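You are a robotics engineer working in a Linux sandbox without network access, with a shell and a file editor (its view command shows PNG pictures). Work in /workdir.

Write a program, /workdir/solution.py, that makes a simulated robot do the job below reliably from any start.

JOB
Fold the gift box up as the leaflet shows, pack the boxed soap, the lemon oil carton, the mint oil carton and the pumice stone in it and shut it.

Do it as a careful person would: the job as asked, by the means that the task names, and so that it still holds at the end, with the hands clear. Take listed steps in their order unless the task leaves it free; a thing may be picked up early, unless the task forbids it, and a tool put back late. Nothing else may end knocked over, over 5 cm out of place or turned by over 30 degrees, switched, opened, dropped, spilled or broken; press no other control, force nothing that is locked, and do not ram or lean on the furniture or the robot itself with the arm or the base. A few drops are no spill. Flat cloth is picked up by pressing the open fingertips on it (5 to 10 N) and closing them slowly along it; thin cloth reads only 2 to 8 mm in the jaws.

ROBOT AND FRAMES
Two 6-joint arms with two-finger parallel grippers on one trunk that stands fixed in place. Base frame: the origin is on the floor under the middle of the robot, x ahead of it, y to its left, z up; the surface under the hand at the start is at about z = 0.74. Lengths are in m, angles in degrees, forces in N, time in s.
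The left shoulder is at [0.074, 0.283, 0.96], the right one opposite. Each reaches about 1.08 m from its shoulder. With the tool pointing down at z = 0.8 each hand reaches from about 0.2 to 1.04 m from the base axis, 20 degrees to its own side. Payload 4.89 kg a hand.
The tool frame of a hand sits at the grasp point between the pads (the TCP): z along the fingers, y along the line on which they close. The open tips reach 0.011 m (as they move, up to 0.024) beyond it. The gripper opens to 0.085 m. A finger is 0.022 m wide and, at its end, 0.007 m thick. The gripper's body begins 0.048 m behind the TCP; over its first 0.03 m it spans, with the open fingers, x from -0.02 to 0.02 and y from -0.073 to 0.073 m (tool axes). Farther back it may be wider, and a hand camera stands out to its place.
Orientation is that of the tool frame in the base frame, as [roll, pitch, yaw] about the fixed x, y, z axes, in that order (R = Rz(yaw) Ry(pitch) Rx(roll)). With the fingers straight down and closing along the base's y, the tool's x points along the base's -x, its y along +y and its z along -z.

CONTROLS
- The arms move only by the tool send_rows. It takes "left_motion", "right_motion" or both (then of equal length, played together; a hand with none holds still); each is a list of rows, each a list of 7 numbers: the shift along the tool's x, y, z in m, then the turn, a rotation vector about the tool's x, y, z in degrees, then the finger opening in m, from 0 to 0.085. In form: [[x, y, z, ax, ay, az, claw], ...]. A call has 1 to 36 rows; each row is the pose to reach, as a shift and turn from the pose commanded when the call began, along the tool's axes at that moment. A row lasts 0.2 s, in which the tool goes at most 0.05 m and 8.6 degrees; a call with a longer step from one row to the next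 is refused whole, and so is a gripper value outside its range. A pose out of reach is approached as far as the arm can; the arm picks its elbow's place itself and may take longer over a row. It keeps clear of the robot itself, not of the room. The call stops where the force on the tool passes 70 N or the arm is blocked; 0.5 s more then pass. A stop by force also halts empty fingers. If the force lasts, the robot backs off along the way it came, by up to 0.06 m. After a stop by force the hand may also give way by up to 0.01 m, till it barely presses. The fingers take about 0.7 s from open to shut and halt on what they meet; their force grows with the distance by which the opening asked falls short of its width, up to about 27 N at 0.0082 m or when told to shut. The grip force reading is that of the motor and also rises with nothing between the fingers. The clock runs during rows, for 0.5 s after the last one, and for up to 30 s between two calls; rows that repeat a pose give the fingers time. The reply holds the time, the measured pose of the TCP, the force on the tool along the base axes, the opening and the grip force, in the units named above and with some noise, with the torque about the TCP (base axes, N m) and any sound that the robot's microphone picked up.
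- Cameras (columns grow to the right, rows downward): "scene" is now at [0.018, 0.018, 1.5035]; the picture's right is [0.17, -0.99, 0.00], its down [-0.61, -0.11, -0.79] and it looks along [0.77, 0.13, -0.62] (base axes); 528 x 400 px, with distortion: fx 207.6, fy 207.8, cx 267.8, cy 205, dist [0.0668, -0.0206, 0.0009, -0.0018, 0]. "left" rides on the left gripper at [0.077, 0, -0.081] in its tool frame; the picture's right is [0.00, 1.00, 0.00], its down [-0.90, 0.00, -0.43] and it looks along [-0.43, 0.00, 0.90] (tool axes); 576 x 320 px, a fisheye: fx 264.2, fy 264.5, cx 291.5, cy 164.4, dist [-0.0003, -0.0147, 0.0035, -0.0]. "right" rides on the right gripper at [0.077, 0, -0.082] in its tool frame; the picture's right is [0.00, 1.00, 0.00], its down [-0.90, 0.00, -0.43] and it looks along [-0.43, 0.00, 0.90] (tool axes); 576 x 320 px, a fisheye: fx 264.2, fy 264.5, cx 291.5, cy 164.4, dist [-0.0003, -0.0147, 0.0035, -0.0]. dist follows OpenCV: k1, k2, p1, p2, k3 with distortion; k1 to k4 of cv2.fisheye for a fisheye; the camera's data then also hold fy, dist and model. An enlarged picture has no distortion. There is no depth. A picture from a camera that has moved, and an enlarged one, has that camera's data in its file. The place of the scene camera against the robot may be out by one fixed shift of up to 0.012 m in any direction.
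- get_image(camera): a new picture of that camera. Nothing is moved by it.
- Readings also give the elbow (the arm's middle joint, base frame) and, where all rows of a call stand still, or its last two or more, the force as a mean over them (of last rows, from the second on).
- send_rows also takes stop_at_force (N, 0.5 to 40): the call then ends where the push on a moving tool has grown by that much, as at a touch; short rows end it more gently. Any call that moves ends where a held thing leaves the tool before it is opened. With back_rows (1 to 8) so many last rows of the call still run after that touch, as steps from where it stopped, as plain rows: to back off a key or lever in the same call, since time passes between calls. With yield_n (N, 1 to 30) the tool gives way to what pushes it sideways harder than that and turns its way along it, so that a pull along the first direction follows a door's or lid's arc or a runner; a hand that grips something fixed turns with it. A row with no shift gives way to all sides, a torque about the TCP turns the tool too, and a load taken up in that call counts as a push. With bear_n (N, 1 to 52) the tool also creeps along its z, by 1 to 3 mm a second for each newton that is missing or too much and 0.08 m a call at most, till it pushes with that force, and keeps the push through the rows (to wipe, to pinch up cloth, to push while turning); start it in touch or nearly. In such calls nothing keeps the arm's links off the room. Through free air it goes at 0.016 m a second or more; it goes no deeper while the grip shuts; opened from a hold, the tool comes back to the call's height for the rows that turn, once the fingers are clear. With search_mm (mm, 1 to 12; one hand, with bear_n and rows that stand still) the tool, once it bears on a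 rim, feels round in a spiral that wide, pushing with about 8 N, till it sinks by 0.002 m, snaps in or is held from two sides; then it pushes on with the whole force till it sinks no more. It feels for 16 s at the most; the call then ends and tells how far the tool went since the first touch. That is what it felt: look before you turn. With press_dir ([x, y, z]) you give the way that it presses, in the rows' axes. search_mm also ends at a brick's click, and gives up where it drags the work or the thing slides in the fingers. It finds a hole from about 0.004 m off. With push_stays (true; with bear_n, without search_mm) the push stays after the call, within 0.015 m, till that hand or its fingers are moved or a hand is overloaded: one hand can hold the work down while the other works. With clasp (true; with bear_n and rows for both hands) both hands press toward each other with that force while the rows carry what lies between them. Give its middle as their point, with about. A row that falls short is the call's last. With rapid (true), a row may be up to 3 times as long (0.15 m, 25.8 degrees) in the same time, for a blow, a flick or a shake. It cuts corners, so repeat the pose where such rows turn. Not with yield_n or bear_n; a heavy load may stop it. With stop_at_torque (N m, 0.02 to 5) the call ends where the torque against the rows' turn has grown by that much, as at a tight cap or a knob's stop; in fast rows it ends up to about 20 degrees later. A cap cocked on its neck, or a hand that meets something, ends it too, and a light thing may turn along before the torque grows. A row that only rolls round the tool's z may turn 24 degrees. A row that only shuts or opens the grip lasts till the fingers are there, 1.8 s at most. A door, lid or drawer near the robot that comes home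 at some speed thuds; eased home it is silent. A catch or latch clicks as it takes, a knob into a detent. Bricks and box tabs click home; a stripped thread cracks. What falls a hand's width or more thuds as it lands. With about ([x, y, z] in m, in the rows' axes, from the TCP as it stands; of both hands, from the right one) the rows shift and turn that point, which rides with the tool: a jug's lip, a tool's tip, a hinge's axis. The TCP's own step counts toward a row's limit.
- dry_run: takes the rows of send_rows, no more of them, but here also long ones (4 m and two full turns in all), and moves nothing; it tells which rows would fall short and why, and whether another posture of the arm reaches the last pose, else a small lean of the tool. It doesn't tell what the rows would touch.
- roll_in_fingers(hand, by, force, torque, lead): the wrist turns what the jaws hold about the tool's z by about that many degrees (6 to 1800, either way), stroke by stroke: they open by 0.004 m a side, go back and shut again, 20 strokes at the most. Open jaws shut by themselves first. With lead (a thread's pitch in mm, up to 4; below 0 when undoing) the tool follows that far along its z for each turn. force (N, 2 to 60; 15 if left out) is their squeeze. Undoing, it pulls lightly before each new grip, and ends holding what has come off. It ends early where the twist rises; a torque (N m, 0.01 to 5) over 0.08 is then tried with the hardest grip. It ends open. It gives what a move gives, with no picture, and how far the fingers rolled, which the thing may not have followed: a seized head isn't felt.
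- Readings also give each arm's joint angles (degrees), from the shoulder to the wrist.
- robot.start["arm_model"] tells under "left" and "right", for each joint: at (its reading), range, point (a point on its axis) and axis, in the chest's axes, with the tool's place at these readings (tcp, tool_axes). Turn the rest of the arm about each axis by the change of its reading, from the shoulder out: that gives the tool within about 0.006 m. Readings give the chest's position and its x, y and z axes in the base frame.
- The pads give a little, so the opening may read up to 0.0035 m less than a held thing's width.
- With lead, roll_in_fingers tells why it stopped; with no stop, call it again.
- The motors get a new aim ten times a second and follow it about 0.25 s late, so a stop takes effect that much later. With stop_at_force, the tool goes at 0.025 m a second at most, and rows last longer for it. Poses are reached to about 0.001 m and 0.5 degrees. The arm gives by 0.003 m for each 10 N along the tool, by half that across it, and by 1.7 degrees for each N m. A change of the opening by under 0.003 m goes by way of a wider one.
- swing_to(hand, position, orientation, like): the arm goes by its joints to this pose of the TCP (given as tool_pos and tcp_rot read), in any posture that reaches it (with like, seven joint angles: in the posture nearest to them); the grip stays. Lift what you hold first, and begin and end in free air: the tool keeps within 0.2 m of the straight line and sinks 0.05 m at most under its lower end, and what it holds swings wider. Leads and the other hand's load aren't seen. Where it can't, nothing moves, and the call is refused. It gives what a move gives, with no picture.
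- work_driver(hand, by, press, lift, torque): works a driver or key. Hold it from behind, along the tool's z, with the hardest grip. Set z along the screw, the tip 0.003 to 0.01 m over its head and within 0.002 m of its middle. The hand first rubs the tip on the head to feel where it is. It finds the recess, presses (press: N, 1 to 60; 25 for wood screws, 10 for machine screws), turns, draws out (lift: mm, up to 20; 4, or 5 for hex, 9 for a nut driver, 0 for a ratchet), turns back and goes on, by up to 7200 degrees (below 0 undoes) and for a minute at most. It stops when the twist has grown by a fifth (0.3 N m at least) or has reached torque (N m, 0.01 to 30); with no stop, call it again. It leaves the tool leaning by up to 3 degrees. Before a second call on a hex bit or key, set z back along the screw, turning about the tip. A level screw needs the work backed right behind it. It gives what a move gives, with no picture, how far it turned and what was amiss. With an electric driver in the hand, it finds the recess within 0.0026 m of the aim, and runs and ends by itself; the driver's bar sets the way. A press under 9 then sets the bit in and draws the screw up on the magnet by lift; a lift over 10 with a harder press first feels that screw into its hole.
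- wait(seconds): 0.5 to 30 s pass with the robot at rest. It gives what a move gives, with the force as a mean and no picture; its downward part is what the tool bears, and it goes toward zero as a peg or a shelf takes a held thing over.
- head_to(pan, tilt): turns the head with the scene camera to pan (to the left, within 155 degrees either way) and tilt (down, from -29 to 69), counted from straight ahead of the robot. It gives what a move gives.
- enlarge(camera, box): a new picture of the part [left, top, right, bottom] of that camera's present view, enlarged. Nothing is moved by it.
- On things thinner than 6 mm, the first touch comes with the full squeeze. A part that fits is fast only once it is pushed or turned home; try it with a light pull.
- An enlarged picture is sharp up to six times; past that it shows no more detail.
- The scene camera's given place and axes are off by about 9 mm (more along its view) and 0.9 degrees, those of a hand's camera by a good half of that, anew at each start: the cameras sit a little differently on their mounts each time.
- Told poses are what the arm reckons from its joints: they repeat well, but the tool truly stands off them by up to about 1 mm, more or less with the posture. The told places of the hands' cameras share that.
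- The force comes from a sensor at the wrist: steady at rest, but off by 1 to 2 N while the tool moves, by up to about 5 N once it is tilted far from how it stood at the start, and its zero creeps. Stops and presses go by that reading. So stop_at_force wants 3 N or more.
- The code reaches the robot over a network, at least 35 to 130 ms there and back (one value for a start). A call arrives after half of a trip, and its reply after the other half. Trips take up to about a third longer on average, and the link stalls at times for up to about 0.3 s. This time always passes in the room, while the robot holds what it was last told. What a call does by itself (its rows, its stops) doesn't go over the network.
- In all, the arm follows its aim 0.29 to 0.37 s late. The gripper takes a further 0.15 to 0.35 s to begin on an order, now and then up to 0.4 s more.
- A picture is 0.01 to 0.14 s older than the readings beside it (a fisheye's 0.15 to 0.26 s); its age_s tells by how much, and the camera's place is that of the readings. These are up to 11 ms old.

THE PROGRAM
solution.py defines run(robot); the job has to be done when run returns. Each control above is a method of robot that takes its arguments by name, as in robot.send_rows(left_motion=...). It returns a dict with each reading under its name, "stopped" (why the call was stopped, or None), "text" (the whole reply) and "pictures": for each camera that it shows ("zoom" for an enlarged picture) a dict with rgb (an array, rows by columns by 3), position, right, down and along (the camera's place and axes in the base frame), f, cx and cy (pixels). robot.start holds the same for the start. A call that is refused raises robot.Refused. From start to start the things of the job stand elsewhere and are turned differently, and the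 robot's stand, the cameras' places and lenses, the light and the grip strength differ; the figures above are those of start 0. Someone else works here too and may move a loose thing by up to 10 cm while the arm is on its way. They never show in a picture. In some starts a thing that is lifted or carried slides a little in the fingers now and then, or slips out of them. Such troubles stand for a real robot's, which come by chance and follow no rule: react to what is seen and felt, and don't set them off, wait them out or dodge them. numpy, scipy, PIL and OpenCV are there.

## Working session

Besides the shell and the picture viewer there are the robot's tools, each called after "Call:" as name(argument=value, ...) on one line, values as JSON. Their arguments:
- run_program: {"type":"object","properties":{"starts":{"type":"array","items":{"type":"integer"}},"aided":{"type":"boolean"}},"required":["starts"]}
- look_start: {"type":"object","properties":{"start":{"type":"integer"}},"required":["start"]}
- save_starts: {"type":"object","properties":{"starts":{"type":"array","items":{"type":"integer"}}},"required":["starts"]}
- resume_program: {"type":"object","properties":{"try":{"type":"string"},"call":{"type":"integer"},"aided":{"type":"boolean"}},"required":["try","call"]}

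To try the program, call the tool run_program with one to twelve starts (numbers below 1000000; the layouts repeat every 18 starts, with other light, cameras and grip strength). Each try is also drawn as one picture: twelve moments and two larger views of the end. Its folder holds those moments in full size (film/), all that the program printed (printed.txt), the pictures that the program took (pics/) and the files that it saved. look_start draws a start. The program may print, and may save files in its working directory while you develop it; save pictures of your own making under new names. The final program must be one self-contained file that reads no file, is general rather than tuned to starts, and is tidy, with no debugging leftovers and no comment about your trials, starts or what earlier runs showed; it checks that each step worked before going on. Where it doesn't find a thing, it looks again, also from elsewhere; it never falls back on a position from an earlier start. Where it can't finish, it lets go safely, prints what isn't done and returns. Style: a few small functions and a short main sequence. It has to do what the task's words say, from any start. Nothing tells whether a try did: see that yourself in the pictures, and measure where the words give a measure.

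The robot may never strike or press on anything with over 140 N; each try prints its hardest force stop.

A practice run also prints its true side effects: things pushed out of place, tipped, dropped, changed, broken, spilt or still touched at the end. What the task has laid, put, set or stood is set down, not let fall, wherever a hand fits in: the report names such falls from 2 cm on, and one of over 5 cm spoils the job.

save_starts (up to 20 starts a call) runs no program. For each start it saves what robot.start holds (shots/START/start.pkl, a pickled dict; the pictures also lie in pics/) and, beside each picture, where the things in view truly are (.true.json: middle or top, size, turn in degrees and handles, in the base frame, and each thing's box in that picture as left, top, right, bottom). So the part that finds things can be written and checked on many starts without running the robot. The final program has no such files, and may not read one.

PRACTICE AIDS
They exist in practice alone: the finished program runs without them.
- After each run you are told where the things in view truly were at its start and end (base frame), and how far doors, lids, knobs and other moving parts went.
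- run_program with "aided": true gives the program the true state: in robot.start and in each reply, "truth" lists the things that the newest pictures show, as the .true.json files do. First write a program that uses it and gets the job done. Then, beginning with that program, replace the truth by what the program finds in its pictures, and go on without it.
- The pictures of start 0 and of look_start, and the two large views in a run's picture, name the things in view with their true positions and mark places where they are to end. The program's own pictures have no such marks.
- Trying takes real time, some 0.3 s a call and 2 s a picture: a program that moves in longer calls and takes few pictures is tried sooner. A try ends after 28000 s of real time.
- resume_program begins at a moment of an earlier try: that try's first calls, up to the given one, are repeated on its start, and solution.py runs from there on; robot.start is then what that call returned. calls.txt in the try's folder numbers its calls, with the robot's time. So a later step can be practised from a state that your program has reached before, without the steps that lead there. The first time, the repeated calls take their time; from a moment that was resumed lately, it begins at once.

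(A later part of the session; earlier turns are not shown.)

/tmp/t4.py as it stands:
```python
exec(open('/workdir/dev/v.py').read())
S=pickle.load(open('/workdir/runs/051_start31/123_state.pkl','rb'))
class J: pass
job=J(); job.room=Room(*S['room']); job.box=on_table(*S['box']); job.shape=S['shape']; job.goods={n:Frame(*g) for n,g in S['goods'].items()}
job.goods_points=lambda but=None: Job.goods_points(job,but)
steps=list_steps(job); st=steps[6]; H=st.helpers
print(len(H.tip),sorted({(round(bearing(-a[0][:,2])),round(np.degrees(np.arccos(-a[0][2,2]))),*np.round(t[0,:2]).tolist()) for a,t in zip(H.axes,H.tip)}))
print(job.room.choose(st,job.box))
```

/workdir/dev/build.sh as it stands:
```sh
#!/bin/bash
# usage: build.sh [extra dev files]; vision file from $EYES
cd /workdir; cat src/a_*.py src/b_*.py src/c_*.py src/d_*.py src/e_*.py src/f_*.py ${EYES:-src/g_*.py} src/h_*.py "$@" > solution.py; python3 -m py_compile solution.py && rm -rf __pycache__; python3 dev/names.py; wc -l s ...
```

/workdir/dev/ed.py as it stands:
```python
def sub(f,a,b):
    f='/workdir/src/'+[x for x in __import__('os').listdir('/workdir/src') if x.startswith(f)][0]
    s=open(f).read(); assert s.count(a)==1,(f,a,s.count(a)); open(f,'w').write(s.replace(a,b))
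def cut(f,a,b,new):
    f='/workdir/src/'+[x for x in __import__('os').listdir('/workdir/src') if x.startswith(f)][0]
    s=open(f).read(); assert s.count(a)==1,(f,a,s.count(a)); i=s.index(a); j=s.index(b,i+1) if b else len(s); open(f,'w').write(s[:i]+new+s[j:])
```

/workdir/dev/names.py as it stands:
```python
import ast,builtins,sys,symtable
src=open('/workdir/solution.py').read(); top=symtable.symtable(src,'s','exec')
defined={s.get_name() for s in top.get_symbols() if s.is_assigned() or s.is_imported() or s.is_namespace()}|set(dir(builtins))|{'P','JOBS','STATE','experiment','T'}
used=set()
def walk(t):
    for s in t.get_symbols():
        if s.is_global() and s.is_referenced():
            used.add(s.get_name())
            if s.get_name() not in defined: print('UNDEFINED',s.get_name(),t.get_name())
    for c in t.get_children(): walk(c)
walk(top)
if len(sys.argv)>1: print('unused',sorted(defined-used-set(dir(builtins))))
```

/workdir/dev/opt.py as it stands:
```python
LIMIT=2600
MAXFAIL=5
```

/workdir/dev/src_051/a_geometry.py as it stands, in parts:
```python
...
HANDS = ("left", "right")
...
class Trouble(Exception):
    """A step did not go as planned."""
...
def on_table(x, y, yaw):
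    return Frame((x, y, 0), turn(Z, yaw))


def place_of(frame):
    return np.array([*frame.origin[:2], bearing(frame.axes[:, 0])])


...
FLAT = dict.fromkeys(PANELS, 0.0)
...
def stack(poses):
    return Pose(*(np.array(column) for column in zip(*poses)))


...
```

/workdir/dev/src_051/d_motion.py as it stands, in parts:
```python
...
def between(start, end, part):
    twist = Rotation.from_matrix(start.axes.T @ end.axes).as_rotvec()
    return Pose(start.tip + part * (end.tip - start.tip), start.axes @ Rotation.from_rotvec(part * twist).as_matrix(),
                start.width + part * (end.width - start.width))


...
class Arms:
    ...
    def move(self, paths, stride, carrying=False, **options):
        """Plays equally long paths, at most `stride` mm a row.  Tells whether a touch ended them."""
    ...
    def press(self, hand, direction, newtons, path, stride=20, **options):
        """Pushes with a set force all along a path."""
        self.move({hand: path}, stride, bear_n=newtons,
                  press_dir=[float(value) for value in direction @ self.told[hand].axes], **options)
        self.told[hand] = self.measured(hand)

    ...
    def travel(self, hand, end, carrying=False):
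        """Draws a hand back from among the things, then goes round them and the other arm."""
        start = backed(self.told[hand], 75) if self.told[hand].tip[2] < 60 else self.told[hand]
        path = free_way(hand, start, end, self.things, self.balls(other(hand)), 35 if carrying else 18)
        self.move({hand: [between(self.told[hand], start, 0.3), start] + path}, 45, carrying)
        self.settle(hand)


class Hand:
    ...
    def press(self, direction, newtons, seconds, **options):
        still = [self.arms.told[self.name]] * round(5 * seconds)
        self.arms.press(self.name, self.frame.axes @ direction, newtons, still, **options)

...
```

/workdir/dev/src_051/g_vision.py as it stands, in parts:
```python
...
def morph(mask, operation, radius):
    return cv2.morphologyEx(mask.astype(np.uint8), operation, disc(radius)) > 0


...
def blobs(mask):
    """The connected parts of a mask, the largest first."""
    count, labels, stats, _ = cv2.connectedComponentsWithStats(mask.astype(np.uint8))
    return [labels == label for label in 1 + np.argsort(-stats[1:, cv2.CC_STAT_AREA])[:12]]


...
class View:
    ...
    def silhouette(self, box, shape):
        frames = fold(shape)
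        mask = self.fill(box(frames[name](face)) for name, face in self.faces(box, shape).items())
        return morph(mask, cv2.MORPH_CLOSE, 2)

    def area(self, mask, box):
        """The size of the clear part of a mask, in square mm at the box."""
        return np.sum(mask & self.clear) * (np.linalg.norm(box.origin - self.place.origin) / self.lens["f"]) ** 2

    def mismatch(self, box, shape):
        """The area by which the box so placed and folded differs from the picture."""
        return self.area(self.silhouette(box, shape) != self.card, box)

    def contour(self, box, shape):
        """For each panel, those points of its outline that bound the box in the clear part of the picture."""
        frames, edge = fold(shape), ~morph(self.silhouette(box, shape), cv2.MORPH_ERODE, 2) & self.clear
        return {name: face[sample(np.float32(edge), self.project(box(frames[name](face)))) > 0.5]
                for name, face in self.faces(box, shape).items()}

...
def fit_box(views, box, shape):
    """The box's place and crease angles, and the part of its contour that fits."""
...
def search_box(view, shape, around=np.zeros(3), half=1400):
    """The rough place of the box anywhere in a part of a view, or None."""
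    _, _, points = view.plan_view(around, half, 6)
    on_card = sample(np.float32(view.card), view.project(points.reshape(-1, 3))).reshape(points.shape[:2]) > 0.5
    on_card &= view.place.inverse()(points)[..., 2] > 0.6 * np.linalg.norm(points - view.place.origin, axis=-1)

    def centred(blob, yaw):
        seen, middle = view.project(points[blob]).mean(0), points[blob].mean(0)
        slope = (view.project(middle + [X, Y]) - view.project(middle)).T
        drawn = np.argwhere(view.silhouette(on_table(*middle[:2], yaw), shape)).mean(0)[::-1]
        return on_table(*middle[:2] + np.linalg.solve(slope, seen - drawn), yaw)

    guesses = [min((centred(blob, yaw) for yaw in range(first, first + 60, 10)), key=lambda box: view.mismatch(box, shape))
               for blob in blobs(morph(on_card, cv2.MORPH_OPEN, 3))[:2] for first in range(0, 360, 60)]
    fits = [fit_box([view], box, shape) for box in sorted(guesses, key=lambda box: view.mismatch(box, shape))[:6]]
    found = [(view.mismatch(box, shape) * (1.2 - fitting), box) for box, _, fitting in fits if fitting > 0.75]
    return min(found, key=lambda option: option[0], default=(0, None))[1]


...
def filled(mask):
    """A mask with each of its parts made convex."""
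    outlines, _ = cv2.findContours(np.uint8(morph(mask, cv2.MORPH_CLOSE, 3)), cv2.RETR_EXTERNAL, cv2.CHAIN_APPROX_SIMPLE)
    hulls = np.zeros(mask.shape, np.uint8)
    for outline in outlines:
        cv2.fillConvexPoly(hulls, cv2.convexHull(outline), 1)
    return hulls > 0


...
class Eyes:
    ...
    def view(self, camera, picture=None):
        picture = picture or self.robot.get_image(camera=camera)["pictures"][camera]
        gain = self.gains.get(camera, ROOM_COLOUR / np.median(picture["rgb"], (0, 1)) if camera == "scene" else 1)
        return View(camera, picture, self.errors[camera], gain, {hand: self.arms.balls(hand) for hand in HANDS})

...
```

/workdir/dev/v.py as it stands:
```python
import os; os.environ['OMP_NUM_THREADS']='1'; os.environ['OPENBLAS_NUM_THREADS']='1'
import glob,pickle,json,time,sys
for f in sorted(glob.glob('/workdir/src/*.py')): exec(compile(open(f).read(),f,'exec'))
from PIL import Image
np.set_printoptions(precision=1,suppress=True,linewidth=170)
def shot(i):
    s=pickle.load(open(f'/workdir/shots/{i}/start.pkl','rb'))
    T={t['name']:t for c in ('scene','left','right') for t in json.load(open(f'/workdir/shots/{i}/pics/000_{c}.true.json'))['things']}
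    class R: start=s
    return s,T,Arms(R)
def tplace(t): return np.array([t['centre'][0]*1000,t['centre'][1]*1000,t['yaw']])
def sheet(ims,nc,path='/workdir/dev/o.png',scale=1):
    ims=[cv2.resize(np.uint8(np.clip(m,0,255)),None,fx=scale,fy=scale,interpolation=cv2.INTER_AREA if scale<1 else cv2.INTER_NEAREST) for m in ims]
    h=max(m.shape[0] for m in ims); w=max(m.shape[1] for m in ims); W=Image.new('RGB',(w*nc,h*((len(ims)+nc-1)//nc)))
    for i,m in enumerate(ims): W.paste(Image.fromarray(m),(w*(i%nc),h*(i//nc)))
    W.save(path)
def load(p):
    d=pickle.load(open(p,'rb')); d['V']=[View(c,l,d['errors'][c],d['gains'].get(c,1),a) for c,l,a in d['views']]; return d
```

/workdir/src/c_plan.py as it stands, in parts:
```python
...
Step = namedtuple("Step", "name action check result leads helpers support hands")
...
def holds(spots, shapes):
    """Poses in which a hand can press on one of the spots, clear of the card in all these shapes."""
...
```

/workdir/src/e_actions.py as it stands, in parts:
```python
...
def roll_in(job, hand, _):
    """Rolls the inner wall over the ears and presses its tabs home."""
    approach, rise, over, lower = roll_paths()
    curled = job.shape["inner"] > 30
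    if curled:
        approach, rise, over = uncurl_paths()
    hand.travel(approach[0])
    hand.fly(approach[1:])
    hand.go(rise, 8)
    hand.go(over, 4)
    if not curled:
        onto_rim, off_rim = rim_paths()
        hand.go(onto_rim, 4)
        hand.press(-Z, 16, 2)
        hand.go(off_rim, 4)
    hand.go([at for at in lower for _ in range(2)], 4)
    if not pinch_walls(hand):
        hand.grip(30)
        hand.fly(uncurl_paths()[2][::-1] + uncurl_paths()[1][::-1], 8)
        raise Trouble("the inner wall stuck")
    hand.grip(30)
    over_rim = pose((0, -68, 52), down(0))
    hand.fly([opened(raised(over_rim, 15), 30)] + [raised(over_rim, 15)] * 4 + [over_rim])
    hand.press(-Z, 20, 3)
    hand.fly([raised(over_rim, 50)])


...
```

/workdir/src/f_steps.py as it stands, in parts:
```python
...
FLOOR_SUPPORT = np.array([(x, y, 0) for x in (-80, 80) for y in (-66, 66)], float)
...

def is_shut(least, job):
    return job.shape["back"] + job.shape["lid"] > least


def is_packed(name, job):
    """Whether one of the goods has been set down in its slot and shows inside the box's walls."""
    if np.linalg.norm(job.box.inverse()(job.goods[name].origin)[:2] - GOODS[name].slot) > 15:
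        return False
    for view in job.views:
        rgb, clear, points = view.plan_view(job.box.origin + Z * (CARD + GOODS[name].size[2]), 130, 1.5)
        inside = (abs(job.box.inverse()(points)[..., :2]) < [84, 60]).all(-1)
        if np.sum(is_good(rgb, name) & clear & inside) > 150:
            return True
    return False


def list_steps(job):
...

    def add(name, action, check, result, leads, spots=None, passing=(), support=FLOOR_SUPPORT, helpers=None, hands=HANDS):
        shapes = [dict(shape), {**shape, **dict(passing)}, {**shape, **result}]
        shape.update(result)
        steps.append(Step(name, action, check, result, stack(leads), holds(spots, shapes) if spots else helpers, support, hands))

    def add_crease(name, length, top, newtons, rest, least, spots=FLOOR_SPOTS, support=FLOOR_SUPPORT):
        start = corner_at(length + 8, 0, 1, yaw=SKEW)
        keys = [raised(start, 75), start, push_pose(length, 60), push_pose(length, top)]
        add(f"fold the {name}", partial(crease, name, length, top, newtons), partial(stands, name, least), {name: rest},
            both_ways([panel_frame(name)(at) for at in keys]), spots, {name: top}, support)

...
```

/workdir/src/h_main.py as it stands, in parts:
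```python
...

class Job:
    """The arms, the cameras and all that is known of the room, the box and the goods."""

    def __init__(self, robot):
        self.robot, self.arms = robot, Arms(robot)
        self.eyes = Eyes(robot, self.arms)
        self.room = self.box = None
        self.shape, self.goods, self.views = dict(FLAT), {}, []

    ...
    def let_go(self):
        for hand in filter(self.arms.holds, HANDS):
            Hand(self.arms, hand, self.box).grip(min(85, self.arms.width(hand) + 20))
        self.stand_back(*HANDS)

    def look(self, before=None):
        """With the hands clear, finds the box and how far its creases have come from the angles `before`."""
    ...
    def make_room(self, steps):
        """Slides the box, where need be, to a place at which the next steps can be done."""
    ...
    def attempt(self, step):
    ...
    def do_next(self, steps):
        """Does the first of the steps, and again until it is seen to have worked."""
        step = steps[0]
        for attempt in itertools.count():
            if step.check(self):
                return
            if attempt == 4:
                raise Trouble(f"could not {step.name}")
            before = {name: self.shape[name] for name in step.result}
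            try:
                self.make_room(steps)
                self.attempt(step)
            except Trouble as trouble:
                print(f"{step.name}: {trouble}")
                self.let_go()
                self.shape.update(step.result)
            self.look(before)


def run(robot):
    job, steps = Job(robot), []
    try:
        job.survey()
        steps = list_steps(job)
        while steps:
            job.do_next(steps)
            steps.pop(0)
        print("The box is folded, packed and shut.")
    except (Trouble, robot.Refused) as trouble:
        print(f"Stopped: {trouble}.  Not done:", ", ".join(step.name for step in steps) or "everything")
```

View /workdir/dev/leaf.png

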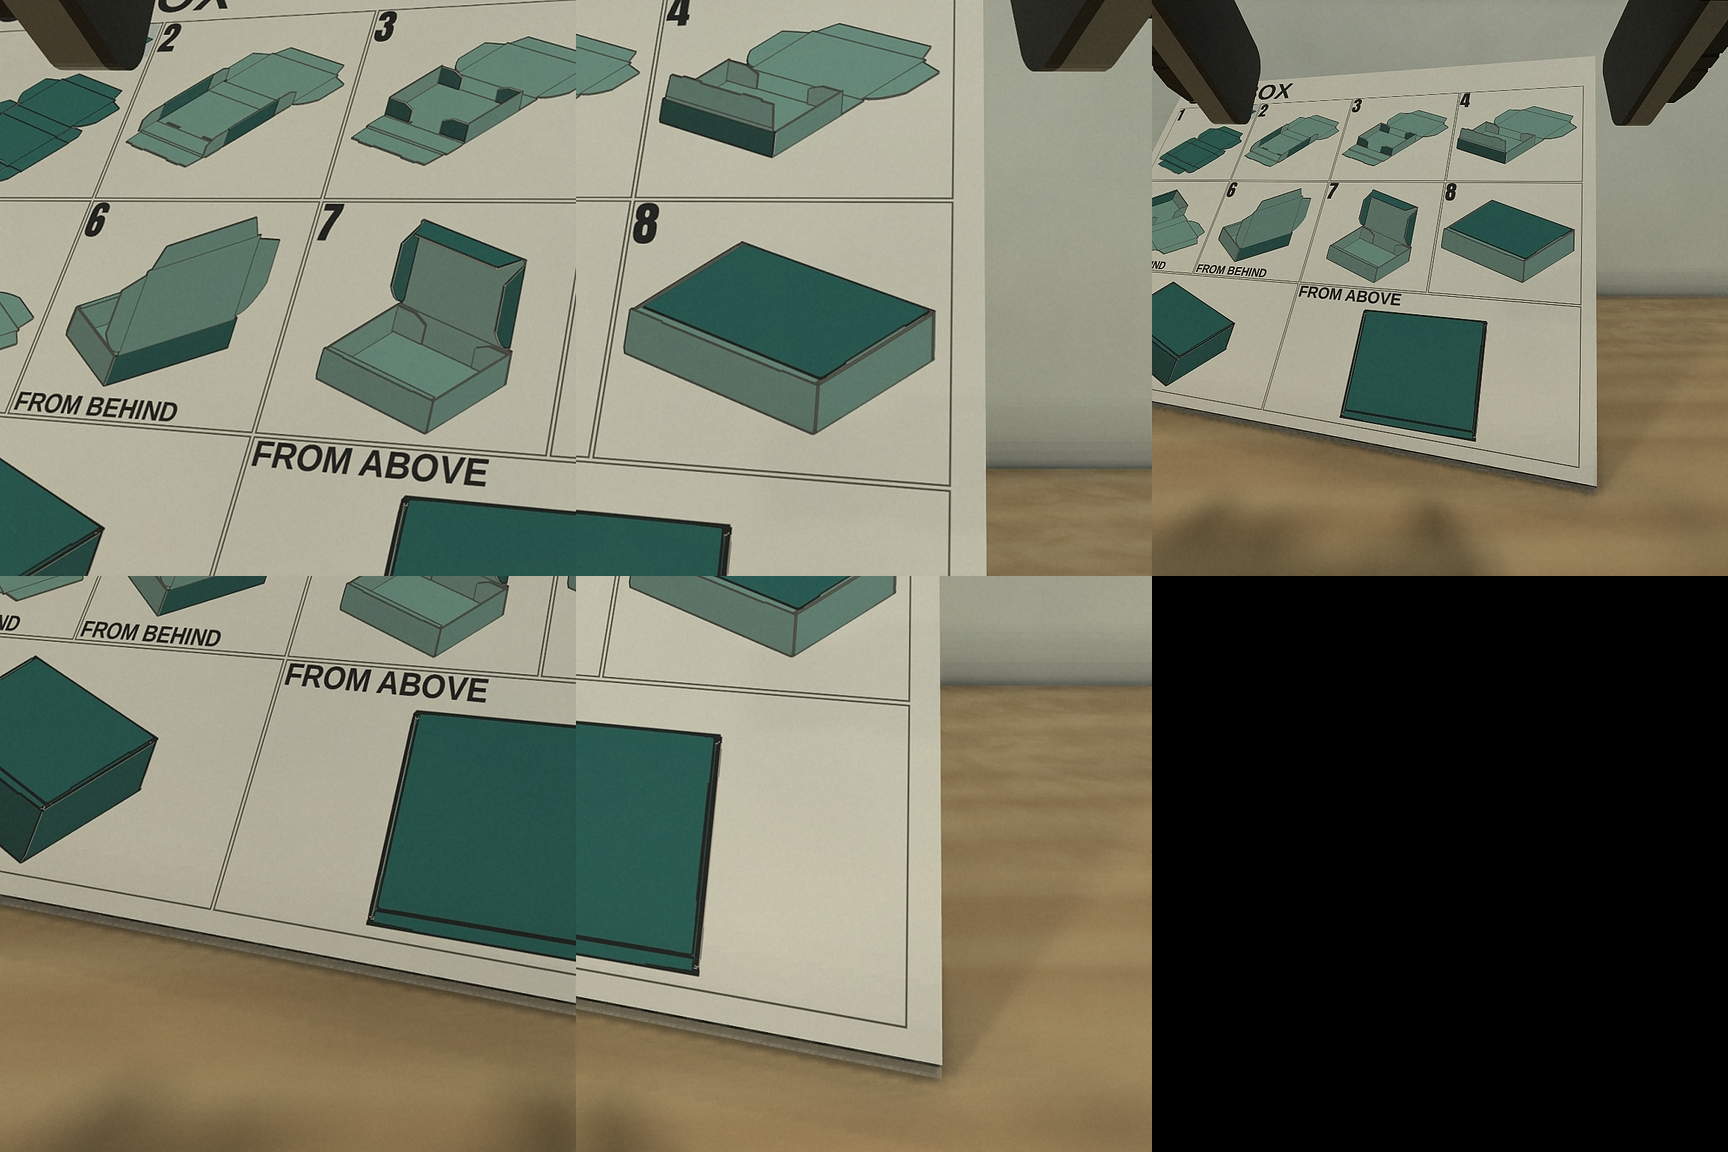

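View /workdir/runs/051_start22/film.png

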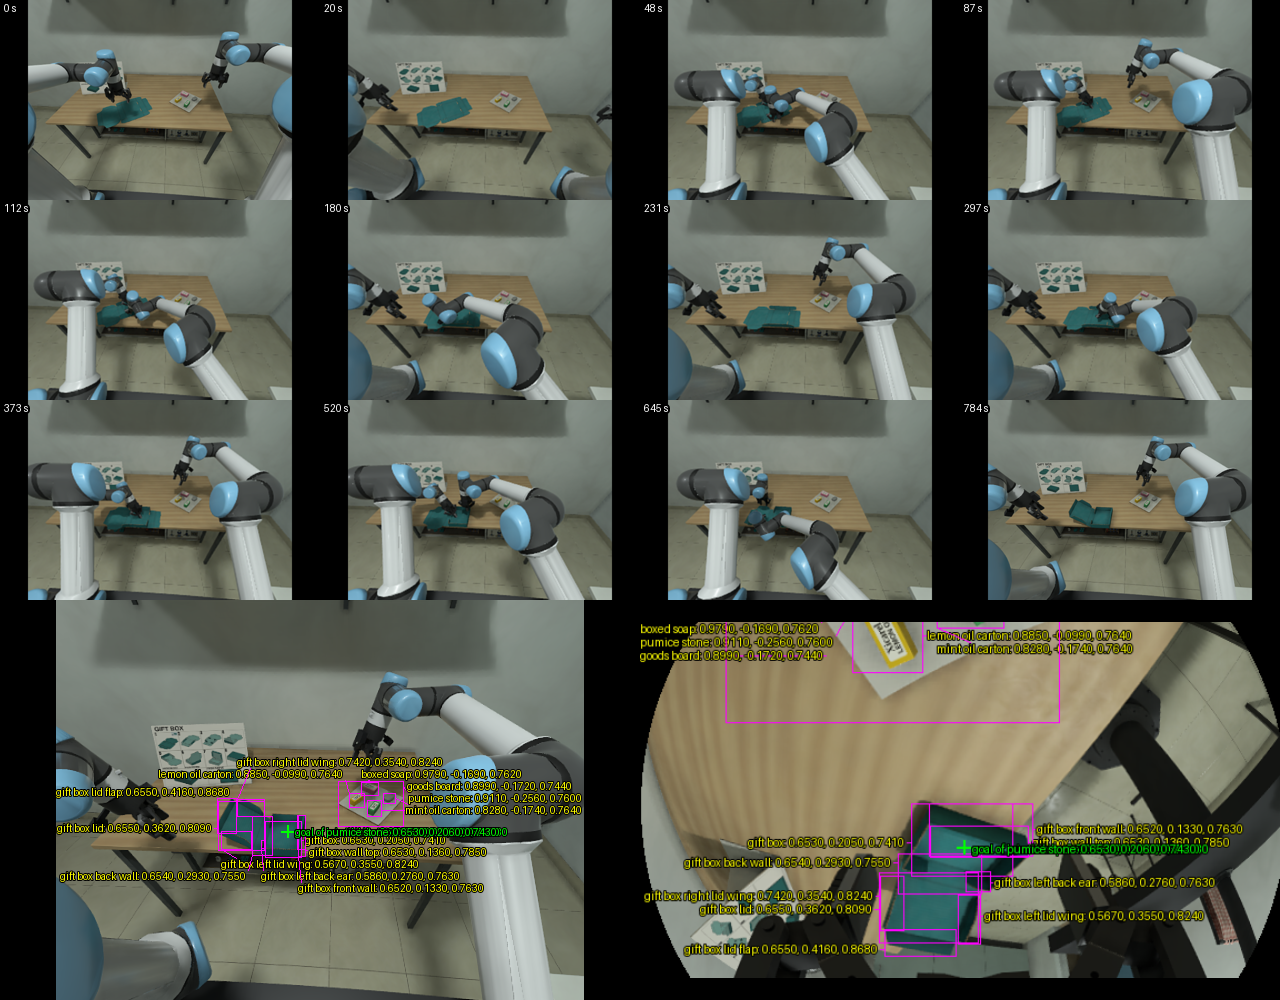

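```bash
cd /workdir; cat > /tmp/t5.py <<'E'
exec(open('/workdir/dev/v.py').read())
for d in sorted(glob.glob('/workdir/runs/051_start*')):
    for f in sorted(glob.glob(d+'/*_look.pkl'))[-2:]:
        D=load(f)
        if D['shape']['lid']<60: continue
        box=on_table(*D['box']); sh=D['shape']; out=[]
        for v in D['V']:
            r=max(1,int(round(4*v.lens['f']/np.linalg.norm(box.origin-v.place.origin))))
            sil=v.silhouette(box,sh); near=morph(sil,cv2.MORPH_DILATE,6*r)&~morph(sil,cv2.MORPH_DILATE,r)
            alt=[v.area(v.silhouette(box,{**sh,n:0})&~sil&v.card,box)/max(1,v.area(v.silhouette(box,{**sh,n:0})&~sil,box)) for n in ('flap','left wing','right wing')]
            out.append((round(v.area(v.card&near,box)),np.round(alt,2).tolist(),[round(v.area(v.silhouette(box,{**sh,n:0})&~sil,box)) for n in ('flap','left wing','right wing')]))
        T=D['truth']; print(f[-16:],'%.1f %.1f'%(sh['back'],sh['lid']),[round(T['gift box '+n]['now']) for n in ('back wall','lid','lid flap')],out)
E
python3 /tmp/t5.py; awk 'length>120 {print FILENAME": "FNR": "length}' src/*.py; dev/build.sh; python3 dev/names.py u
```

```text
t18/335_look.pkl 86.2 91.0 [87, 92, 88] [(0, [0.0, 0.0, 0.0], [1448, 0, 2204]), (0, [0.0, 0.01, 0.0], [2219, 420, 1675]), (0, [0.0, 0.0, 0.0], [0, 1974, 1812])]
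t18/343_look.pkl 86.6 91.9 [87, 95, 84] [(0, [0.0, 0.0, 0.0], [1548, 0, 2128]), (0, [0.0, 0.02, 0.0], [1870, 503, 1606]), (0, [0.0, 0.0, 0.0], [0, 2049, 1795])]
t20/332_look.pkl 87.6 90.2 [87, 91, 88] [(0, [0.0, 0.0, 0.0], [1669, 0, 2245]), (0, [0.0, 0.0, 0.0], [2125, 525, 1726]), (0, [0.0, 0.0, 0.0], [0, 1994, 1812])]
t20/340_look.pkl 87.8 91.2 [87, 93, 86] [(0, [0.0, 0.0, 0.0], [1736, 0, 2159]), (0, [0.0, 0.0, 0.0], [1807, 609, 1629]), (0, [0.0, 0.0, 0.0], [0, 2019, 1772])]
t23/335_look.pkl 86.2 91.5 [87, 92, 88] [(0, [0.0, 0.0, 0.0], [1371, 0, 2184]), (0, [0.0, 0.11, 0.0], [2025, 330, 1664]), (0, [0.0, 0.0, 0.0], [0, 1931, 1812])]
t23/343_look.pkl 86.4 92.3 [87, 94, 85] [(0, [0.0, 0.0, 0.0], [1465, 0, 2164]), (0, [0.0, 0.08, 0.0], [1782, 381, 1608]), (0, [0.0, 0.0, 0.0], [0, 1952, 1796])]
t24/369_look.pkl 86.8 90.7 [87, 91, 88] [(0, [0.0, 0.0, 0.0], [1929, 0, 2322]), (0, [0.0, 0.0, 0.0], [2069, 590, 1706]), (0, [0.0, 0.0, 0.0], [0, 1985, 1743])]
t24/377_look.pkl 86.9 91.8 [87, 94, 86] [(0, [0.0, 0.0, 0.0], [1978, 0, 2259]), (0, [0.0, 0.0, 0.0], [1731, 708, 1620]), (0, [0.0, 0.0, 0.0], [0, 2038, 1809])]
t25/333_look.pkl 85.9 91.3 [87, 91, 88] [(0, [0.0, 0.0, 0.0], [1975, 0, 2208]), (0, [0.0, 0.0, 0.0], [2076, 865, 1701]), (0, [0.0, 0.0, 0.0], [0, 1927, 1684])]
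t25/341_look.pkl 87.7 91.1 [87, 93, 86] [(0, [0.01, 0.0, 0.0], [2201, 0, 2135]), (0, [0.0, 0.0, 0.0], [1587, 956, 1651]), (0, [0.0, 0.0, 0.0], [0, 2021, 1706])]
t26/336_look.pkl 87.3 89.9 [88, 90, 89] [(0, [0.0, 0.0, 0.0], [1483, 0, 2170]), (0, [0.0, 0.0, 0.0], [2184, 561, 1732]), (0, [0.0, 0.0, 0.0], [0, 1895, 1735])]
t26/344_look.pkl 87.1 91.8 [88, 93, 87] [(0, [0.0, 0.0, 0.0], [1559, 0, 2078]), (0, [0.0, 0.0, 0.0], [1694, 617, 1618]), (0, [0.0, 0.0, 0.0], [0, 1962, 1692])]
t27/453_look.pkl 86.0 90.4 [87, 90, 88] [(44, [0.0, 0.0, 0.0], [1552, 2222, 0]), (0, [0.0, 0.0, 0.0], [0, 1835, 1716]), (0, [0.0, 0.0, 0.0], [2381, 1804, 453])]
t27/461_look.pkl 86.3 92.0 [87, 92, 87] [(0, [0.0, 0.0, 0.0], [1682, 2219, 0]), (0, [0.0, 0.0, 0.0], [0, 1813, 1741]), (0, [0.0, 0.0, 0.0], [1844, 1713, 493])]
t29/328_look.pkl 86.8 91.1 [87, 92, 88] [(0, [0.0, 0.0, 0.0], [2130, 0, 2069]), (0, [0.0, 0.0, 0.0], [1877, 874, 1653]), (0, [0.0, 0.0, 0.0], [0, 2025, 1624])]
t29/336_look.pkl 87.2 91.6 [87, 94, 86] [(0, [0.0, 0.0, 0.0], [2190, 0, 2000]), (0, [0.0, 0.0, 0.0], [1616, 918, 1604]), (0, [0.0, 0.0, 0.0], [0, 2043, 1607])]
t30/333_look.pkl 86.5 90.8 [87, 91, 88] [(0, [0.0, 0.0, 0.0], [1498, 0, 2604]), (0, [0.0, 0.01, 0.0], [2075, 403, 1642]), (0, [0.0, 0.0, 0.0], [0, 1919, 1796])]
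t30/341_look.pkl 86.7 92.0 [87, 94, 85] [(0, [0.0, 0.0, 0.0], [1627, 0, 2544]), (0, [0.0, 0.03, 0.0], [1698, 446, 1556]), (0, [0.0, 0.0, 0.0], [0, 1954, 1782])]
src/f_steps.py: 39: 122
src/f_steps.py: 42: 129
src/g_vision.py: 211: 123
src/g_vision.py: 244: 121
1711 solution.py
unused ['JOBS', 'P', 'STATE', 'T', 'dots', 'experiment', 'run']
```

```bash
cd /workdir; python3 - <<'E'
exec(open('/workdir/dev/ed.py').read())
sub('e','hand.press(-Z, 16, 2)','hand.press(-Z, 16, 3)')
sub('d','''self.move({hand: [between(self.told[hand], start, 0.3), start] + path}, 45, carrying)''','''self.move({hand: [between(self.told[hand], start, 0.3), start] + path}, 24 if carrying else 45, carrying)''')
sub('g','''    def contour(self, box, shape):''','''    def excess(self, box, shape):
        """The area of card that shows close round the box so placed and folded."""
        beyond = cv2.distanceTransform(np.uint8(~self.silhouette(box, shape)), cv2.DIST_L2, 5) * self.grain(box)
        return self.area(self.card & (beyond > 4) & (beyond < 24), box)

    def contour(self, box, shape):''')
cut('g','    def area(self, mask, box):','    def mismatch(','''    def grain(self, box):
        """The size of a pixel at the box."""
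        return np.linalg.norm(box.origin - self.place.origin) / self.lens["f"]

    def area(self, mask, box):
        """The size of the clear part of a mask, in square mm at the box."""
        return np.sum(mask & self.clear) * self.grain(box) ** 2

''')
cut('g','    guesses = [min((centred','    found = [(view','''    mismatch = partial(view.mismatch, shape=shape)
    guesses = [min((centred(blob, yaw) for yaw in range(first, first + 60, 10)), key=mismatch)
               for blob in blobs(morph(on_card, cv2.MORPH_OPEN, 3))[:2] for first in range(0, 360, 60)]
    fits = [fit_box([view], box, shape) for box in sorted(guesses, key=mismatch)[:6]]
''')
sub('g','(view.mismatch(box, shape) * (1.2 - fitting), box)','(mismatch(box) * (1.2 - fitting), box)')
cut('g','    outlines, _ = cv2.findContours','    hulls = np.zeros','''    closed = np.uint8(morph(mask, cv2.MORPH_CLOSE, 3))
    outlines, _ = cv2.findContours(closed, cv2.RETR_EXTERNAL, cv2.CHAIN_APPROX_SIMPLE)
''')
cut('f','def is_shut(','def is_packed(','''def is_shut(least, job):
    """Whether the lid is down, with neither the flap nor a wing left outside."""
    tucked = all(view.excess(job.box, job.shape) < 600 for view in job.views)
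    return tucked and job.shape["back"] + job.shape["lid"] > least


''')
cut('f','    def add(name,','    def add_crease(','''    def add(name, action, check, result, leads, spots=None, passing=(), support=FLOOR_SUPPORT, helpers=None,
            hands=HANDS):
        if spots:
            helpers = holds(spots, [shape, {**shape, **dict(passing)}, {**shape, **result}])
        shape.update(result)
        steps.append(Step(name, action, check, result, stack(leads), helpers, support, hands))

''')
cut('h','        for attempt in itertools.count():','\n\ndef run(','''        for _ in range(TRIES):
            before = {name: self.shape[name] for name in step.result}
            try:
                self.make_room(steps)
                self.attempt(step)
            except Trouble as trouble:
                print(f"{step.name}: {trouble}")
                self.let_go()
                self.shape.update(step.result)
            self.look(before)
            if step.check(self):
                return
        raise Trouble(f"could not {step.name}")
''')
sub('h','''class Job:''','''TRIES = 5


class Job:''')
cut('h','    except (Trouble, robot.Refused) as trouble:',None,'''    except (Trouble, robot.Refused) as trouble:
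        print(f"Stopped: {trouble}.  Not done:", ", ".join(step.name for step in steps) or "everything")
        if steps:
            with suppress(Trouble, robot.Refused):
                job.let_go()
''')
E
sed -n '/def do_next/,$p' src/h_main.py; python3 - <<'E'
exec(open('/workdir/dev/v.py').read())
D=load('/workdir/runs/051_start27/453_look.pkl'); print([v.excess(on_table(*D['box']),D['shape']) for v in D['V']])
print(search_box(load('/workdir/runs/051_start27/'+[f for f in os.listdir('/workdir/runs/051_start27') if 'cal' in f][0])['V'][-1],FLAT).origin)
E
python3 /tmp/t4.py; dev/build.sh dev/opt.py dev/trace.py
```

```text
    def do_next(self, steps):
        """Does the first of the steps, and again until it is seen to have worked."""
        step = steps[0]
        for _ in range(TRIES):
            before = {name: self.shape[name] for name in step.result}
            try:
                self.make_room(steps)
                self.attempt(step)
            except Trouble as trouble:
                print(f"{step.name}: {trouble}")
                self.let_go()
                self.shape.update(step.result)
            self.look(before)
            if step.check(self):
                return
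        raise Trouble(f"could not {step.name}")


def run(robot):
    job, steps = Job(robot), []
    try:
        job.survey()
        steps = list_steps(job)
        while steps:
            job.do_next(steps)
            steps.pop(0)
        print("The box is folded, packed and shut.")
    except (Trouble, robot.Refused) as trouble:
        print(f"Stopped: {trouble}.  Not done:", ", ".join(step.name for step in steps) or "everything")
        if steps:
            with suppress(Trouble, robot.Refused):
                job.let_go()
[np.float64(15.734903036466704), np.float64(0.0), np.float64(0.0)]
263 [(-150, 14, -26.0, 5.0), (-150, 14, -26.0, 37.0), (-150, 14, 9.0, 5.0), (-150, 14, 9.0, 37.0), (-150, 14, 44.0, 5.0), (-150, 14, 44.0, 37.0), (-150, 28, -27.0, 37.0), (-150, 28, 8.0, 37.0), (-150, 28, 43.0, 37.0), (-150, 42, 42.0, 36.0), (-120, 14, -30.0, 41.0), (-120, 14, 5.0, 41.0), (-120, 14, 40.0, 41.0), (-120, 28, -30.0, 40.0), (-120, 28, 5.0, 40.0), (-120, 28, 40.0, 40.0), (-90, 14, -35.0, 43.0), (-90, 14, 0.0, 43.0), (-90, 14, 35.0, 43.0), (-90, 28, -35.0, 42.0), (-90, 28, 0.0, 42.0), (-90, 28, 35.0, 42.0), (-60, 14, -40.0, 41.0), (-60, 14, -5.0, 41.0), (-60, 14, 30.0, 41.0), (-60, 28, -40.0, 40.0), (-60, 28, -5.0, 40.0), (-60, 28, 30.0, 40.0), (-30, 14, -44.0, 5.0), (-30, 14, -44.0, 37.0), (-30, 14, -9.0, 5.0), (-30, 14, -9.0, 37.0), (-30, 14, 26.0, 5.0), (-30, 14, 26.0, 37.0), (-30, 28, -43.0, 37.0), (-30, 28, -8.0, 37.0), (-30, 28, 27.0, 37.0), (-30, 42, -42.0, 36.0), (0, 14, -46.0, -0.0), (0, 14, -46.0, 32.0), (0, 14, -11.0, -0.0), (0, 14, -11.0, 32.0), (0, 14, 24.0, -0.0), (0, 14, 24.0, 32.0), (0, 28, -45.0, -0.0), (0, 28, -45.0, 32.0), (0, 28, -10.0, -0.0), (0, 28, -10.0, 32.0), (0, 28, 25.0, -0.0), (0, 42, -43.0, -0.0), (0, 42, -43.0, 32.0), (0, 42, 27.0, -0.0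), (30, 14, -44.0, -5.0), (30, 14, -44.0, 27.0), (30, 14, -9.0, -5.0), (30, 14, -9.0, 27.0), (30, 14, 26.0, -5.0), (30, 14, 26.0, 27.0), (30, 28, -43.0, -5.0), (30, 28, -43.0, 27.0), (30, 28, -8.0, -5.0), (30, 28, -8.0, 27.0), (30, 28, 27.0, -5.0), (30, 28, 27.0, 27.0), (30, 42, -42.0, -29.0), (30, 42, -42.0, -4.0), (60, 14, -40.0, -34.0), (60, 14, -40.0, -9.0), (60, 14, -40.0, 23.0), (60, 14, -5.0, -34.0), (60, 14, -5.0, -9.0), (60, 14, -5.0, 23.0), (60, 14, 30.0, -34.0), (60, 14, 30.0, -9.0), (60, 14, 30.0, 23.0), (60, 28, -40.0, -33.0), (60, 28, -40.0, -8.0), (60, 28, -5.0, -33.0), (60, 28, -5.0, -8.0), (60, 28, -5.0, 24.0), (60, 28, 30.0, -33.0), (60, 28, 30.0, -8.0), (60, 28, 30.0, 24.0), (60, 42, -39.0, -32.0), (60, 42, -39.0, 25.0), (60, 42, -4.0, -32.0), (60, 42, -4.0, -7.0), (60, 42, -4.0, 25.0), (90, 14, -35.0, -36.0), (90, 14, -35.0, -11.0), (90, 14, -35.0, 21.0), (90, 14, -0.0, -36.0), (90, 14, -0.0, -11.0), (90, 14, -0.0, 21.0), (90, 14, 35.0, -36.0), (90, 14, 35.0, -11.0), (90, 14, 35.0, 21.0), (90, 28, -35.0, -35.0), (90, 28, -35.0, -10.0), (90, 28, -35.0, 22.0), (90, 28, -0.0, -35.0), (90, 28, -0.0, -10.0), (90, 28, -0.0, 22.0), (90, 28, 35.0, -35.0), (90, 28, 35.0, -10.0), (90, 28, 35.0, 22.0), (90, 42, -35.0, -8.0), (90, 42, -0.0, -33.0), (90, 42, -0.0, -8.0), (90, 42, 35.0, -8.0), (120, 14, -30.0, -34.0), (120, 14, -30.0, -9.0), (120, 14, -30.0, 23.0), (120, 14, 5.0, -34.0), (120, 14, 5.0, -9.0), (120, 14, 5.0, 23.0), (120, 14, 40.0, -34.0), (120, 14, 40.0, -9.0), (120, 14, 40.0, 23.0), (120, 28, -30.0, -33.0), (120, 28, -30.0, -8.0), (120, 28, -30.0, 24.0), (120, 28, 5.0, -33.0), (120, 28, 5.0, -8.0), (120, 28, 5.0, 24.0), (120, 28, 40.0, -33.0), (120, 28, 40.0, -8.0), (120, 42, 4.0, -32.0), (120, 42, 4.0, -7.0), (120, 42, 4.0, 25.0), (120, 42, 39.0,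 -32.0), (120, 42, 39.0, 25.0), (150, 14, -26.0, -5.0), (150, 14, -26.0, 27.0), (150, 14, 9.0, -5.0), (150, 14, 9.0, 27.0), (150, 14, 44.0, -5.0), (150, 14, 44.0, 27.0), (150, 28, -27.0, -5.0), (150, 28, -27.0, 27.0), (150, 28, 8.0, -5.0), (150, 28, 8.0, 27.0), (150, 28, 43.0, -5.0), (150, 28, 43.0, 27.0), (150, 42, 42.0, -29.0), (150, 42, 42.0, -4.0), (180, 14, -24.0, -0.0), (180, 14, -24.0, 32.0), (180, 14, 11.0, -0.0), (180, 14, 11.0, 32.0), (180, 14, 46.0, -0.0), (180, 14, 46.0, 32.0), (180, 28, -25.0, -0.0), (180, 28, 10.0, -0.0), (180, 28, 10.0, 32.0), (180, 28, 45.0, -0.0), (180, 28, 45.0, 32.0), (180, 42, -27.0, -0.0), (180, 42, 43.0, -0.0), (180, 42, 43.0, 32.0)]
Choice(margin=np.float64(26.877515451076988), hand='left', lead=np.int64(0), helper=np.int64(1))
1817 solution.py
Traceback (most recent call last):
  File "<stdin>", line 3, in <module>
  File "<string>", line 18, in load
_pickle.UnpicklingError: could not find MARK
```

```bash
cd /workdir; python3 - <<'E'
exec(open('/workdir/dev/v.py').read())
D=load(glob.glob('/workdir/runs/051_start27/*_cal.pkl')[0]); print(place_of(search_box(D['V'][-1],FLAT)),D['box'])
E
```

```text
[ 790.3 -351.9 -156.9] [ 785.  -354.2 -156.3]
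```

Call:
run_program(starts=[19,28,32,33,34,35,39,49,50,51,52,53], aided=true)

```text
start 19: the program ran to its end; ended at 1034 s after 421 calls; force stops 0; side effects: none; picture: runs/059_start19/film.png
truly, at the start (base frame, m): gift box middle [0.77, 0.253, 0.741], turned -104.0 degrees; boxed soap middle [0.772, -0.075, 0.762], turned -4.0 degrees; gift box inside top [0.772, 0.252, 0.743], turned -104.0 degrees; lemon oil carton middle [0.757, -0.189, 0.764], turned 76.0 degrees; mint oil carton middle [0.851, -0.201, 0.764], turned 87.0 degrees; pumice stone middle [0.881, -0.089, 0.76], turned 72.0 degrees; gift box inner wall middle [0.632, 0.287, 0.741], turned to 0.0 degrees (shut 90.0, open 0.0); gift box wall top middle [0.656, 0.281, 0.741], turned to -0.0 degrees (shut 90.0, open 0.0); gift box front wall middle [0.68, 0.275, 0.741], turned to -0.0 degrees (shut 90.0, open 0.0); gift box left front ear middle [0.705, 0.385, 0.741], turned to -0.0 degrees (shut 90.0, open 0.0); gift box right front ear middle [0.651, 0.166, 0.741], turned to -0.0 degrees (shut 90.0, open 0.0); gift box left side middle [0.797, 0.363, 0.741], turned to 0.0 degrees (shut 90.0, open 0.0); gift box right side middle [0.744, 0.143, 0.741], turned to 0.0 degrees (shut 90.0, open 0.0); gift box back wall middle [0.861, 0.23, 0.741], turned to -0.0 degrees (shut 90.0, open 0.0); gift box left back ear middle [0.887, 0.34, 0.741], turned to 0.0 degrees (shut 90.0, open 0.0); goods board middle [0.814, -0.141, 0.744], turned -8.0 degrees
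truly, at the end (base frame, m): gift box middle [0.679, 0.11, 0.741], turned -1.0 degrees; gift box wall top middle [0.677, 0.041, 0.785], turned to 82.7 degrees (shut 90.0, open 0.0); gift box left back ear middle [0.613, 0.18, 0.763], turned to 89.3 degrees (shut 90.0, open 0.0); goods board middle [0.814, -0.141, 0.744], turned -8.0 degrees; gift box left front ear middle [0.612, 0.043, 0.763], turned to 89.5 degrees (shut 90.0, open 0.0); gift box front wall middle [0.677, 0.038, 0.763], turned to 89.4 degrees (shut 90.0, open 0.0); gift box inner wall middle [0.677, 0.045, 0.764], turned to 96.4 degrees (shut 90.0, open 0.0); gift box lid flap middle [0.677, 0.049, 0.768], turned to 86.6 degrees (shut 90.0, open 0.0); gift box back wall middle [0.68, 0.182, 0.763], turned to 87.0 degrees (shut 90.0, open 0.0); gift box left lid wing middle [0.591, 0.116, 0.769], turned to 87.7 degrees (shut 90.0, open 0.0); gift box left side middle [0.587, 0.112, 0.763], turned to 89.0 degrees (shut 90.0, open 0.0); gift box lid middle [0.679, 0.117, 0.785], turned to 92.7 degrees (shut 90.0, open 0.0); gift box right lid wing middle [0.766, 0.112, 0.769], turned to 88.6 degrees (shut 90.0, open 0.0); gift box right side middle [0.77, 0.107, 0.763], turned to 89.0 degrees (shut 90.0, open 0.0)
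truly, parts that move: gift box inner wall turns from 90 (shut) to 0 (open) degrees: 0 at the start, -0.2 to 109.6 on the way, 96.4 at the end; gift box wall top turns from 90 (shut) to 0 (open) degrees: -0 at the start, -0 to 97.5 on the way, 82.7 at the end; gift box front wall turns from 90 (shut) to 0 (open) degrees: -0 at the start, -0 to 92.3 on the way, 89.4 at the end; gift box left front ear turns from 90 (shut) to 0 (open) degrees: -0 at the start, -22.7 to 148 on the way, 89.5 at the end; gift box right front ear turns from 90 (shut) to 0 (open) degrees: -0 at the start, -21.8 to 147 on the way, 89.5 at the end; gift box left side turns from 90 (shut) to 0 (open) degrees: 0 at the start, 0 to 144.4 on the way, 89 at the end; gift box right side turns from 90 (shut) to 0 (open) degrees: 0 at the start, -0.1 to 144.1 on the way, 89 at the end; gift box back wall turns from 90 (shut) to 0 (open) degrees: -0 at the start, -0.3 to 90.6 on the way, 87 at the end
The box is folded, packed and shut.
last: press the lid home real 1860

start 28: the program ran to its end; ended at 916 s after 381 calls; force stops 0; side effects: none; picture: runs/059_start28/film.png
truly, at the start (base frame, m): gift box middle [0.819, 0.238, 0.741], turned -1.0 degrees; boxed soap middle [0.744, -0.045, 0.762], turned 1.0 degrees; gift box inside top [0.819, 0.239, 0.743], turned -1.0 degrees; lemon oil carton middle [0.738, -0.16, 0.764], turned 81.0 degrees; mint oil carton middle [0.833, -0.164, 0.764], turned 92.0 degrees; pumice stone middle [0.853, -0.05, 0.76], turned 77.0 degrees; gift box left back ear middle [0.708, 0.332, 0.741], turned to 0.0 degrees (shut 90.0, open 0.0); gift box left side middle [0.706, 0.24, 0.741], turned to 0.0 degrees (shut 90.0, open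 0.0); goods board middle [0.791, -0.107, 0.744], turned -3.0 degrees; gift box left lid wing middle [0.719, 0.424, 0.741], turned to 0.0 degrees (shut 90.0, open 0.0); gift box left front ear middle [0.704, 0.144, 0.741], turned to -0.0 degrees (shut 90.0, open 0.0); gift box back wall middle [0.821, 0.331, 0.741], turned to -0.0 degrees (shut 90.0, open 0.0); gift box lid middle [0.822, 0.419, 0.741], turned to 0.0 degrees (shut 90.0, open 0.0); gift box front wall middle [0.817, 0.144, 0.741], turned to -0.0 degrees (shut 90.0, open 0.0); gift box wall top middle [0.817, 0.12, 0.741], turned to -0.0 degrees (shut 90.0, open 0.0); gift box inner wall middle [0.816, 0.095, 0.741], turned to 0.0 degrees (shut 90.0, open 0.0)
truly, at the end (base frame, m): gift box middle [0.702, 0.175, 0.741], turned 1.0 degrees; goods board middle [0.791, -0.107, 0.744], turned -3.0 degrees; gift box wall top middle [0.702, 0.107, 0.785], turned to 82.1 degrees (shut 90.0, open 0.0); gift box front wall middle [0.702, 0.104, 0.763], turned to 89.4 degrees (shut 90.0, open 0.0); gift box left front ear middle [0.638, 0.106, 0.763], turned to 89.5 degrees (shut 90.0, open 0.0); gift box lid flap middle [0.702, 0.115, 0.769], turned to 87.0 degrees (shut 90.0, open 0.0); gift box inner wall middle [0.702, 0.111, 0.764], turned to 96.9 degrees (shut 90.0, open 0.0); gift box back wall middle [0.701, 0.248, 0.763], turned to 87.0 degrees (shut 90.0, open 0.0); gift box left lid wing middle [0.614, 0.179, 0.769], turned to 88.4 degrees (shut 90.0, open 0.0); gift box left side middle [0.61, 0.174, 0.763], turned to 89.7 degrees (shut 90.0, open 0.0); gift box lid middle [0.702, 0.183, 0.785], turned to 92.3 degrees (shut 90.0, open 0.0); gift box right lid wing middle [0.789, 0.18, 0.769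], turned to 89.1 degrees (shut 90.0, open 0.0); gift box right side middle [0.794, 0.176, 0.763], turned to 89.0 degrees (shut 90.0, open 0.0)
truly, parts that move: gift box left back ear turns from 90 (shut) to 0 (open) degrees: 0 at the start, -17.2 to 145.9 on the way, 89.3 at the end; gift box left side turns from 90 (shut) to 0 (open) degrees: 0 at the start, 0 to 142.3 on the way, 89.7 at the end; gift box left lid wing turns from 90 (shut) to 0 (open) degrees: 0 at the start, 0 to 155.5 on the way, 88.4 at the end; gift box left front ear turns from 90 (shut) to 0 (open) degrees: -0 at the start, -17.2 to 144.6 on the way, 89.5 at the end; gift box back wall turns from 90 (shut) to 0 (open) degrees: -0 at the start, -0.3 to 90.6 on the way, 87 at the end; gift box lid turns from 90 (shut) to 0 (open) degrees: 0 at the start, -0.4 to 92.3 on the way, 92.3 at the end; gift box front wall turns from 90 (shut) to 0 (open) degrees: -0 at the start, -0 to 92.8 on the way, 89.4 at the end; gift box wall top turns from 90 (shut) to 0 (open) degrees: -0 at the start, -0.6 to 98.5 on the way, 82.1 at the end
roll the inner wall in: the inner wall stuck
The box is folded, packed and shut.
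last: press the lid home real 1742

start 32: the program ran to its end; ended at 929 s after 361 calls; force stops 0; side effects: none; picture: runs/059_start32/film.png
truly, at the start (base frame, m): gift box middle [0.857, 0.196, 0.741], turned 64.0 degrees; boxed soap middle [0.809, -0.174, 0.762], turned 44.0 degrees; gift box inside top [0.855, 0.197, 0.743], turned 64.0 degrees; lemon oil carton middle [0.883, -0.263, 0.764], turned 124.0 degrees; mint oil carton middle [0.956, -0.202, 0.764], turned 135.0 degrees; pumice stone middle [0.894, -0.104, 0.76], turned 120.0 degrees; gift box left lid wing middle [0.646, 0.184, 0.741], turned to 0.0 degrees (shut 90.0, open 0.0); gift box lid flap middle [0.619, 0.312, 0.741], turned to 0.0 degrees (shut 90.0, open 0.0); gift box lid middle [0.694, 0.276, 0.741], turned to 0.0 degrees (shut 90.0, open 0.0); gift box left back ear middle [0.724, 0.135, 0.741], turned to 0.0 degrees (shut 90.0, open 0.0); gift box back wall middle [0.773, 0.237, 0.741], turned to -0.0 degrees (shut 90.0, open 0.0); gift box right lid wing middle [0.737, 0.369, 0.741], turned to 0.0 degrees (shut 90.0, open 0.0); gift box left side middle [0.807, 0.094, 0.741], turned to 0.0 degrees (shut 90.0, open 0.0); gift box right back ear middle [0.823, 0.338, 0.741], turned to 0.0 degrees (shut 90.0, open 0.0); gift box right side middle [0.906, 0.298, 0.741], turned to 0.0 degrees (shut 90.0, open 0.0); gift box left front ear middle [0.893, 0.053, 0.741], turned to -0.0 degrees (shut 90.0, open 0.0)
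truly, at the end (base frame, m): gift box middle [0.682, 0.163, 0.741], turned -1.0 degrees; gift box wall top middle [0.68, 0.094, 0.785], turned to 82.9 degrees (shut 90.0, open 0.0); gift box left back ear middle [0.615, 0.233, 0.763], turned to 89.3 degrees (shut 90.0, open 0.0); gift box front wall middle [0.68, 0.091, 0.763], turned to 89.3 degrees (shut 90.0, open 0.0); gift box left front ear middle [0.616, 0.096, 0.763], turned to 89.5 degrees (shut 90.0, open 0.0); gift box inner wall middle [0.68, 0.098, 0.764], turned to 96.0 degrees (shut 90.0, open 0.0); gift box lid flap middle [0.68, 0.103, 0.768], turned to 86.7 degrees (shut 90.0, open 0.0); gift box back wall middle [0.683, 0.236, 0.763], turned to 87.0 degrees (shut 90.0, open 0.0); goods board middle [0.886, -0.189, 0.744], turned 40.0 degrees; gift box left lid wing middle [0.594, 0.169, 0.769], turned to 88.2 degrees (shut 90.0, open 0.0); gift box left side middle [0.59, 0.165, 0.763], turned to 89.1 degrees (shut 90.0, open 0.0); gift box lid middle [0.682, 0.17, 0.785], turned to 92.7 degrees (shut 90.0, open 0.0); gift box right lid wing middle [0.769, 0.166, 0.769], turned to 88.9 degrees (shut 90.0, open 0.0); gift box right side middle [0.773, 0.161, 0.763], turned to 89.0 degrees (shut 90.0, open 0.0)
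truly, parts that move: gift box left lid wing turns from 90 (shut) to 0 (open) degrees: 0 at the start, 0 to 155.2 on the way, 88.2 at the end; gift box lid flap turns from 90 (shut) to 0 (open) degrees: 0 at the start, 0 to 101.8 on the way, 86.7 at the end; gift box lid turns from 90 (shut) to 0 (open) degrees: 0 at the start, -0.1 to 92.7 on the way, 92.7 at the end; gift box left back ear turns from 90 (shut) to 0 (open) degrees: 0 at the start, -28.7 to 146.1 on the way, 89.3 at the end; gift box back wall turns from 90 (shut) to 0 (open) degrees: -0 at the start, -0.4 to 90.6 on the way, 87 at the end; gift box right lid wing turns from 90 (shut) to 0 (open) degrees: 0 at the start, 0 to 155.7 on the way, 88.9 at the end; gift box left side turns from 90 (shut) to 0 (open) degrees: 0 at the start, 0 to 146.5 on the way, 89.1 at the end; gift box right back ear turns from 90 (shut) to 0 (open) degrees: 0 at the start, -27.9 to 145.7 on the way, 89.3 at the end
The box is folded, packed and shut.
last: press the lid home real 1721

start 33: the program ran to its end; ended at 844 s after 335 calls; force stops 0; side effects: none; picture: runs/059_start33/film.png
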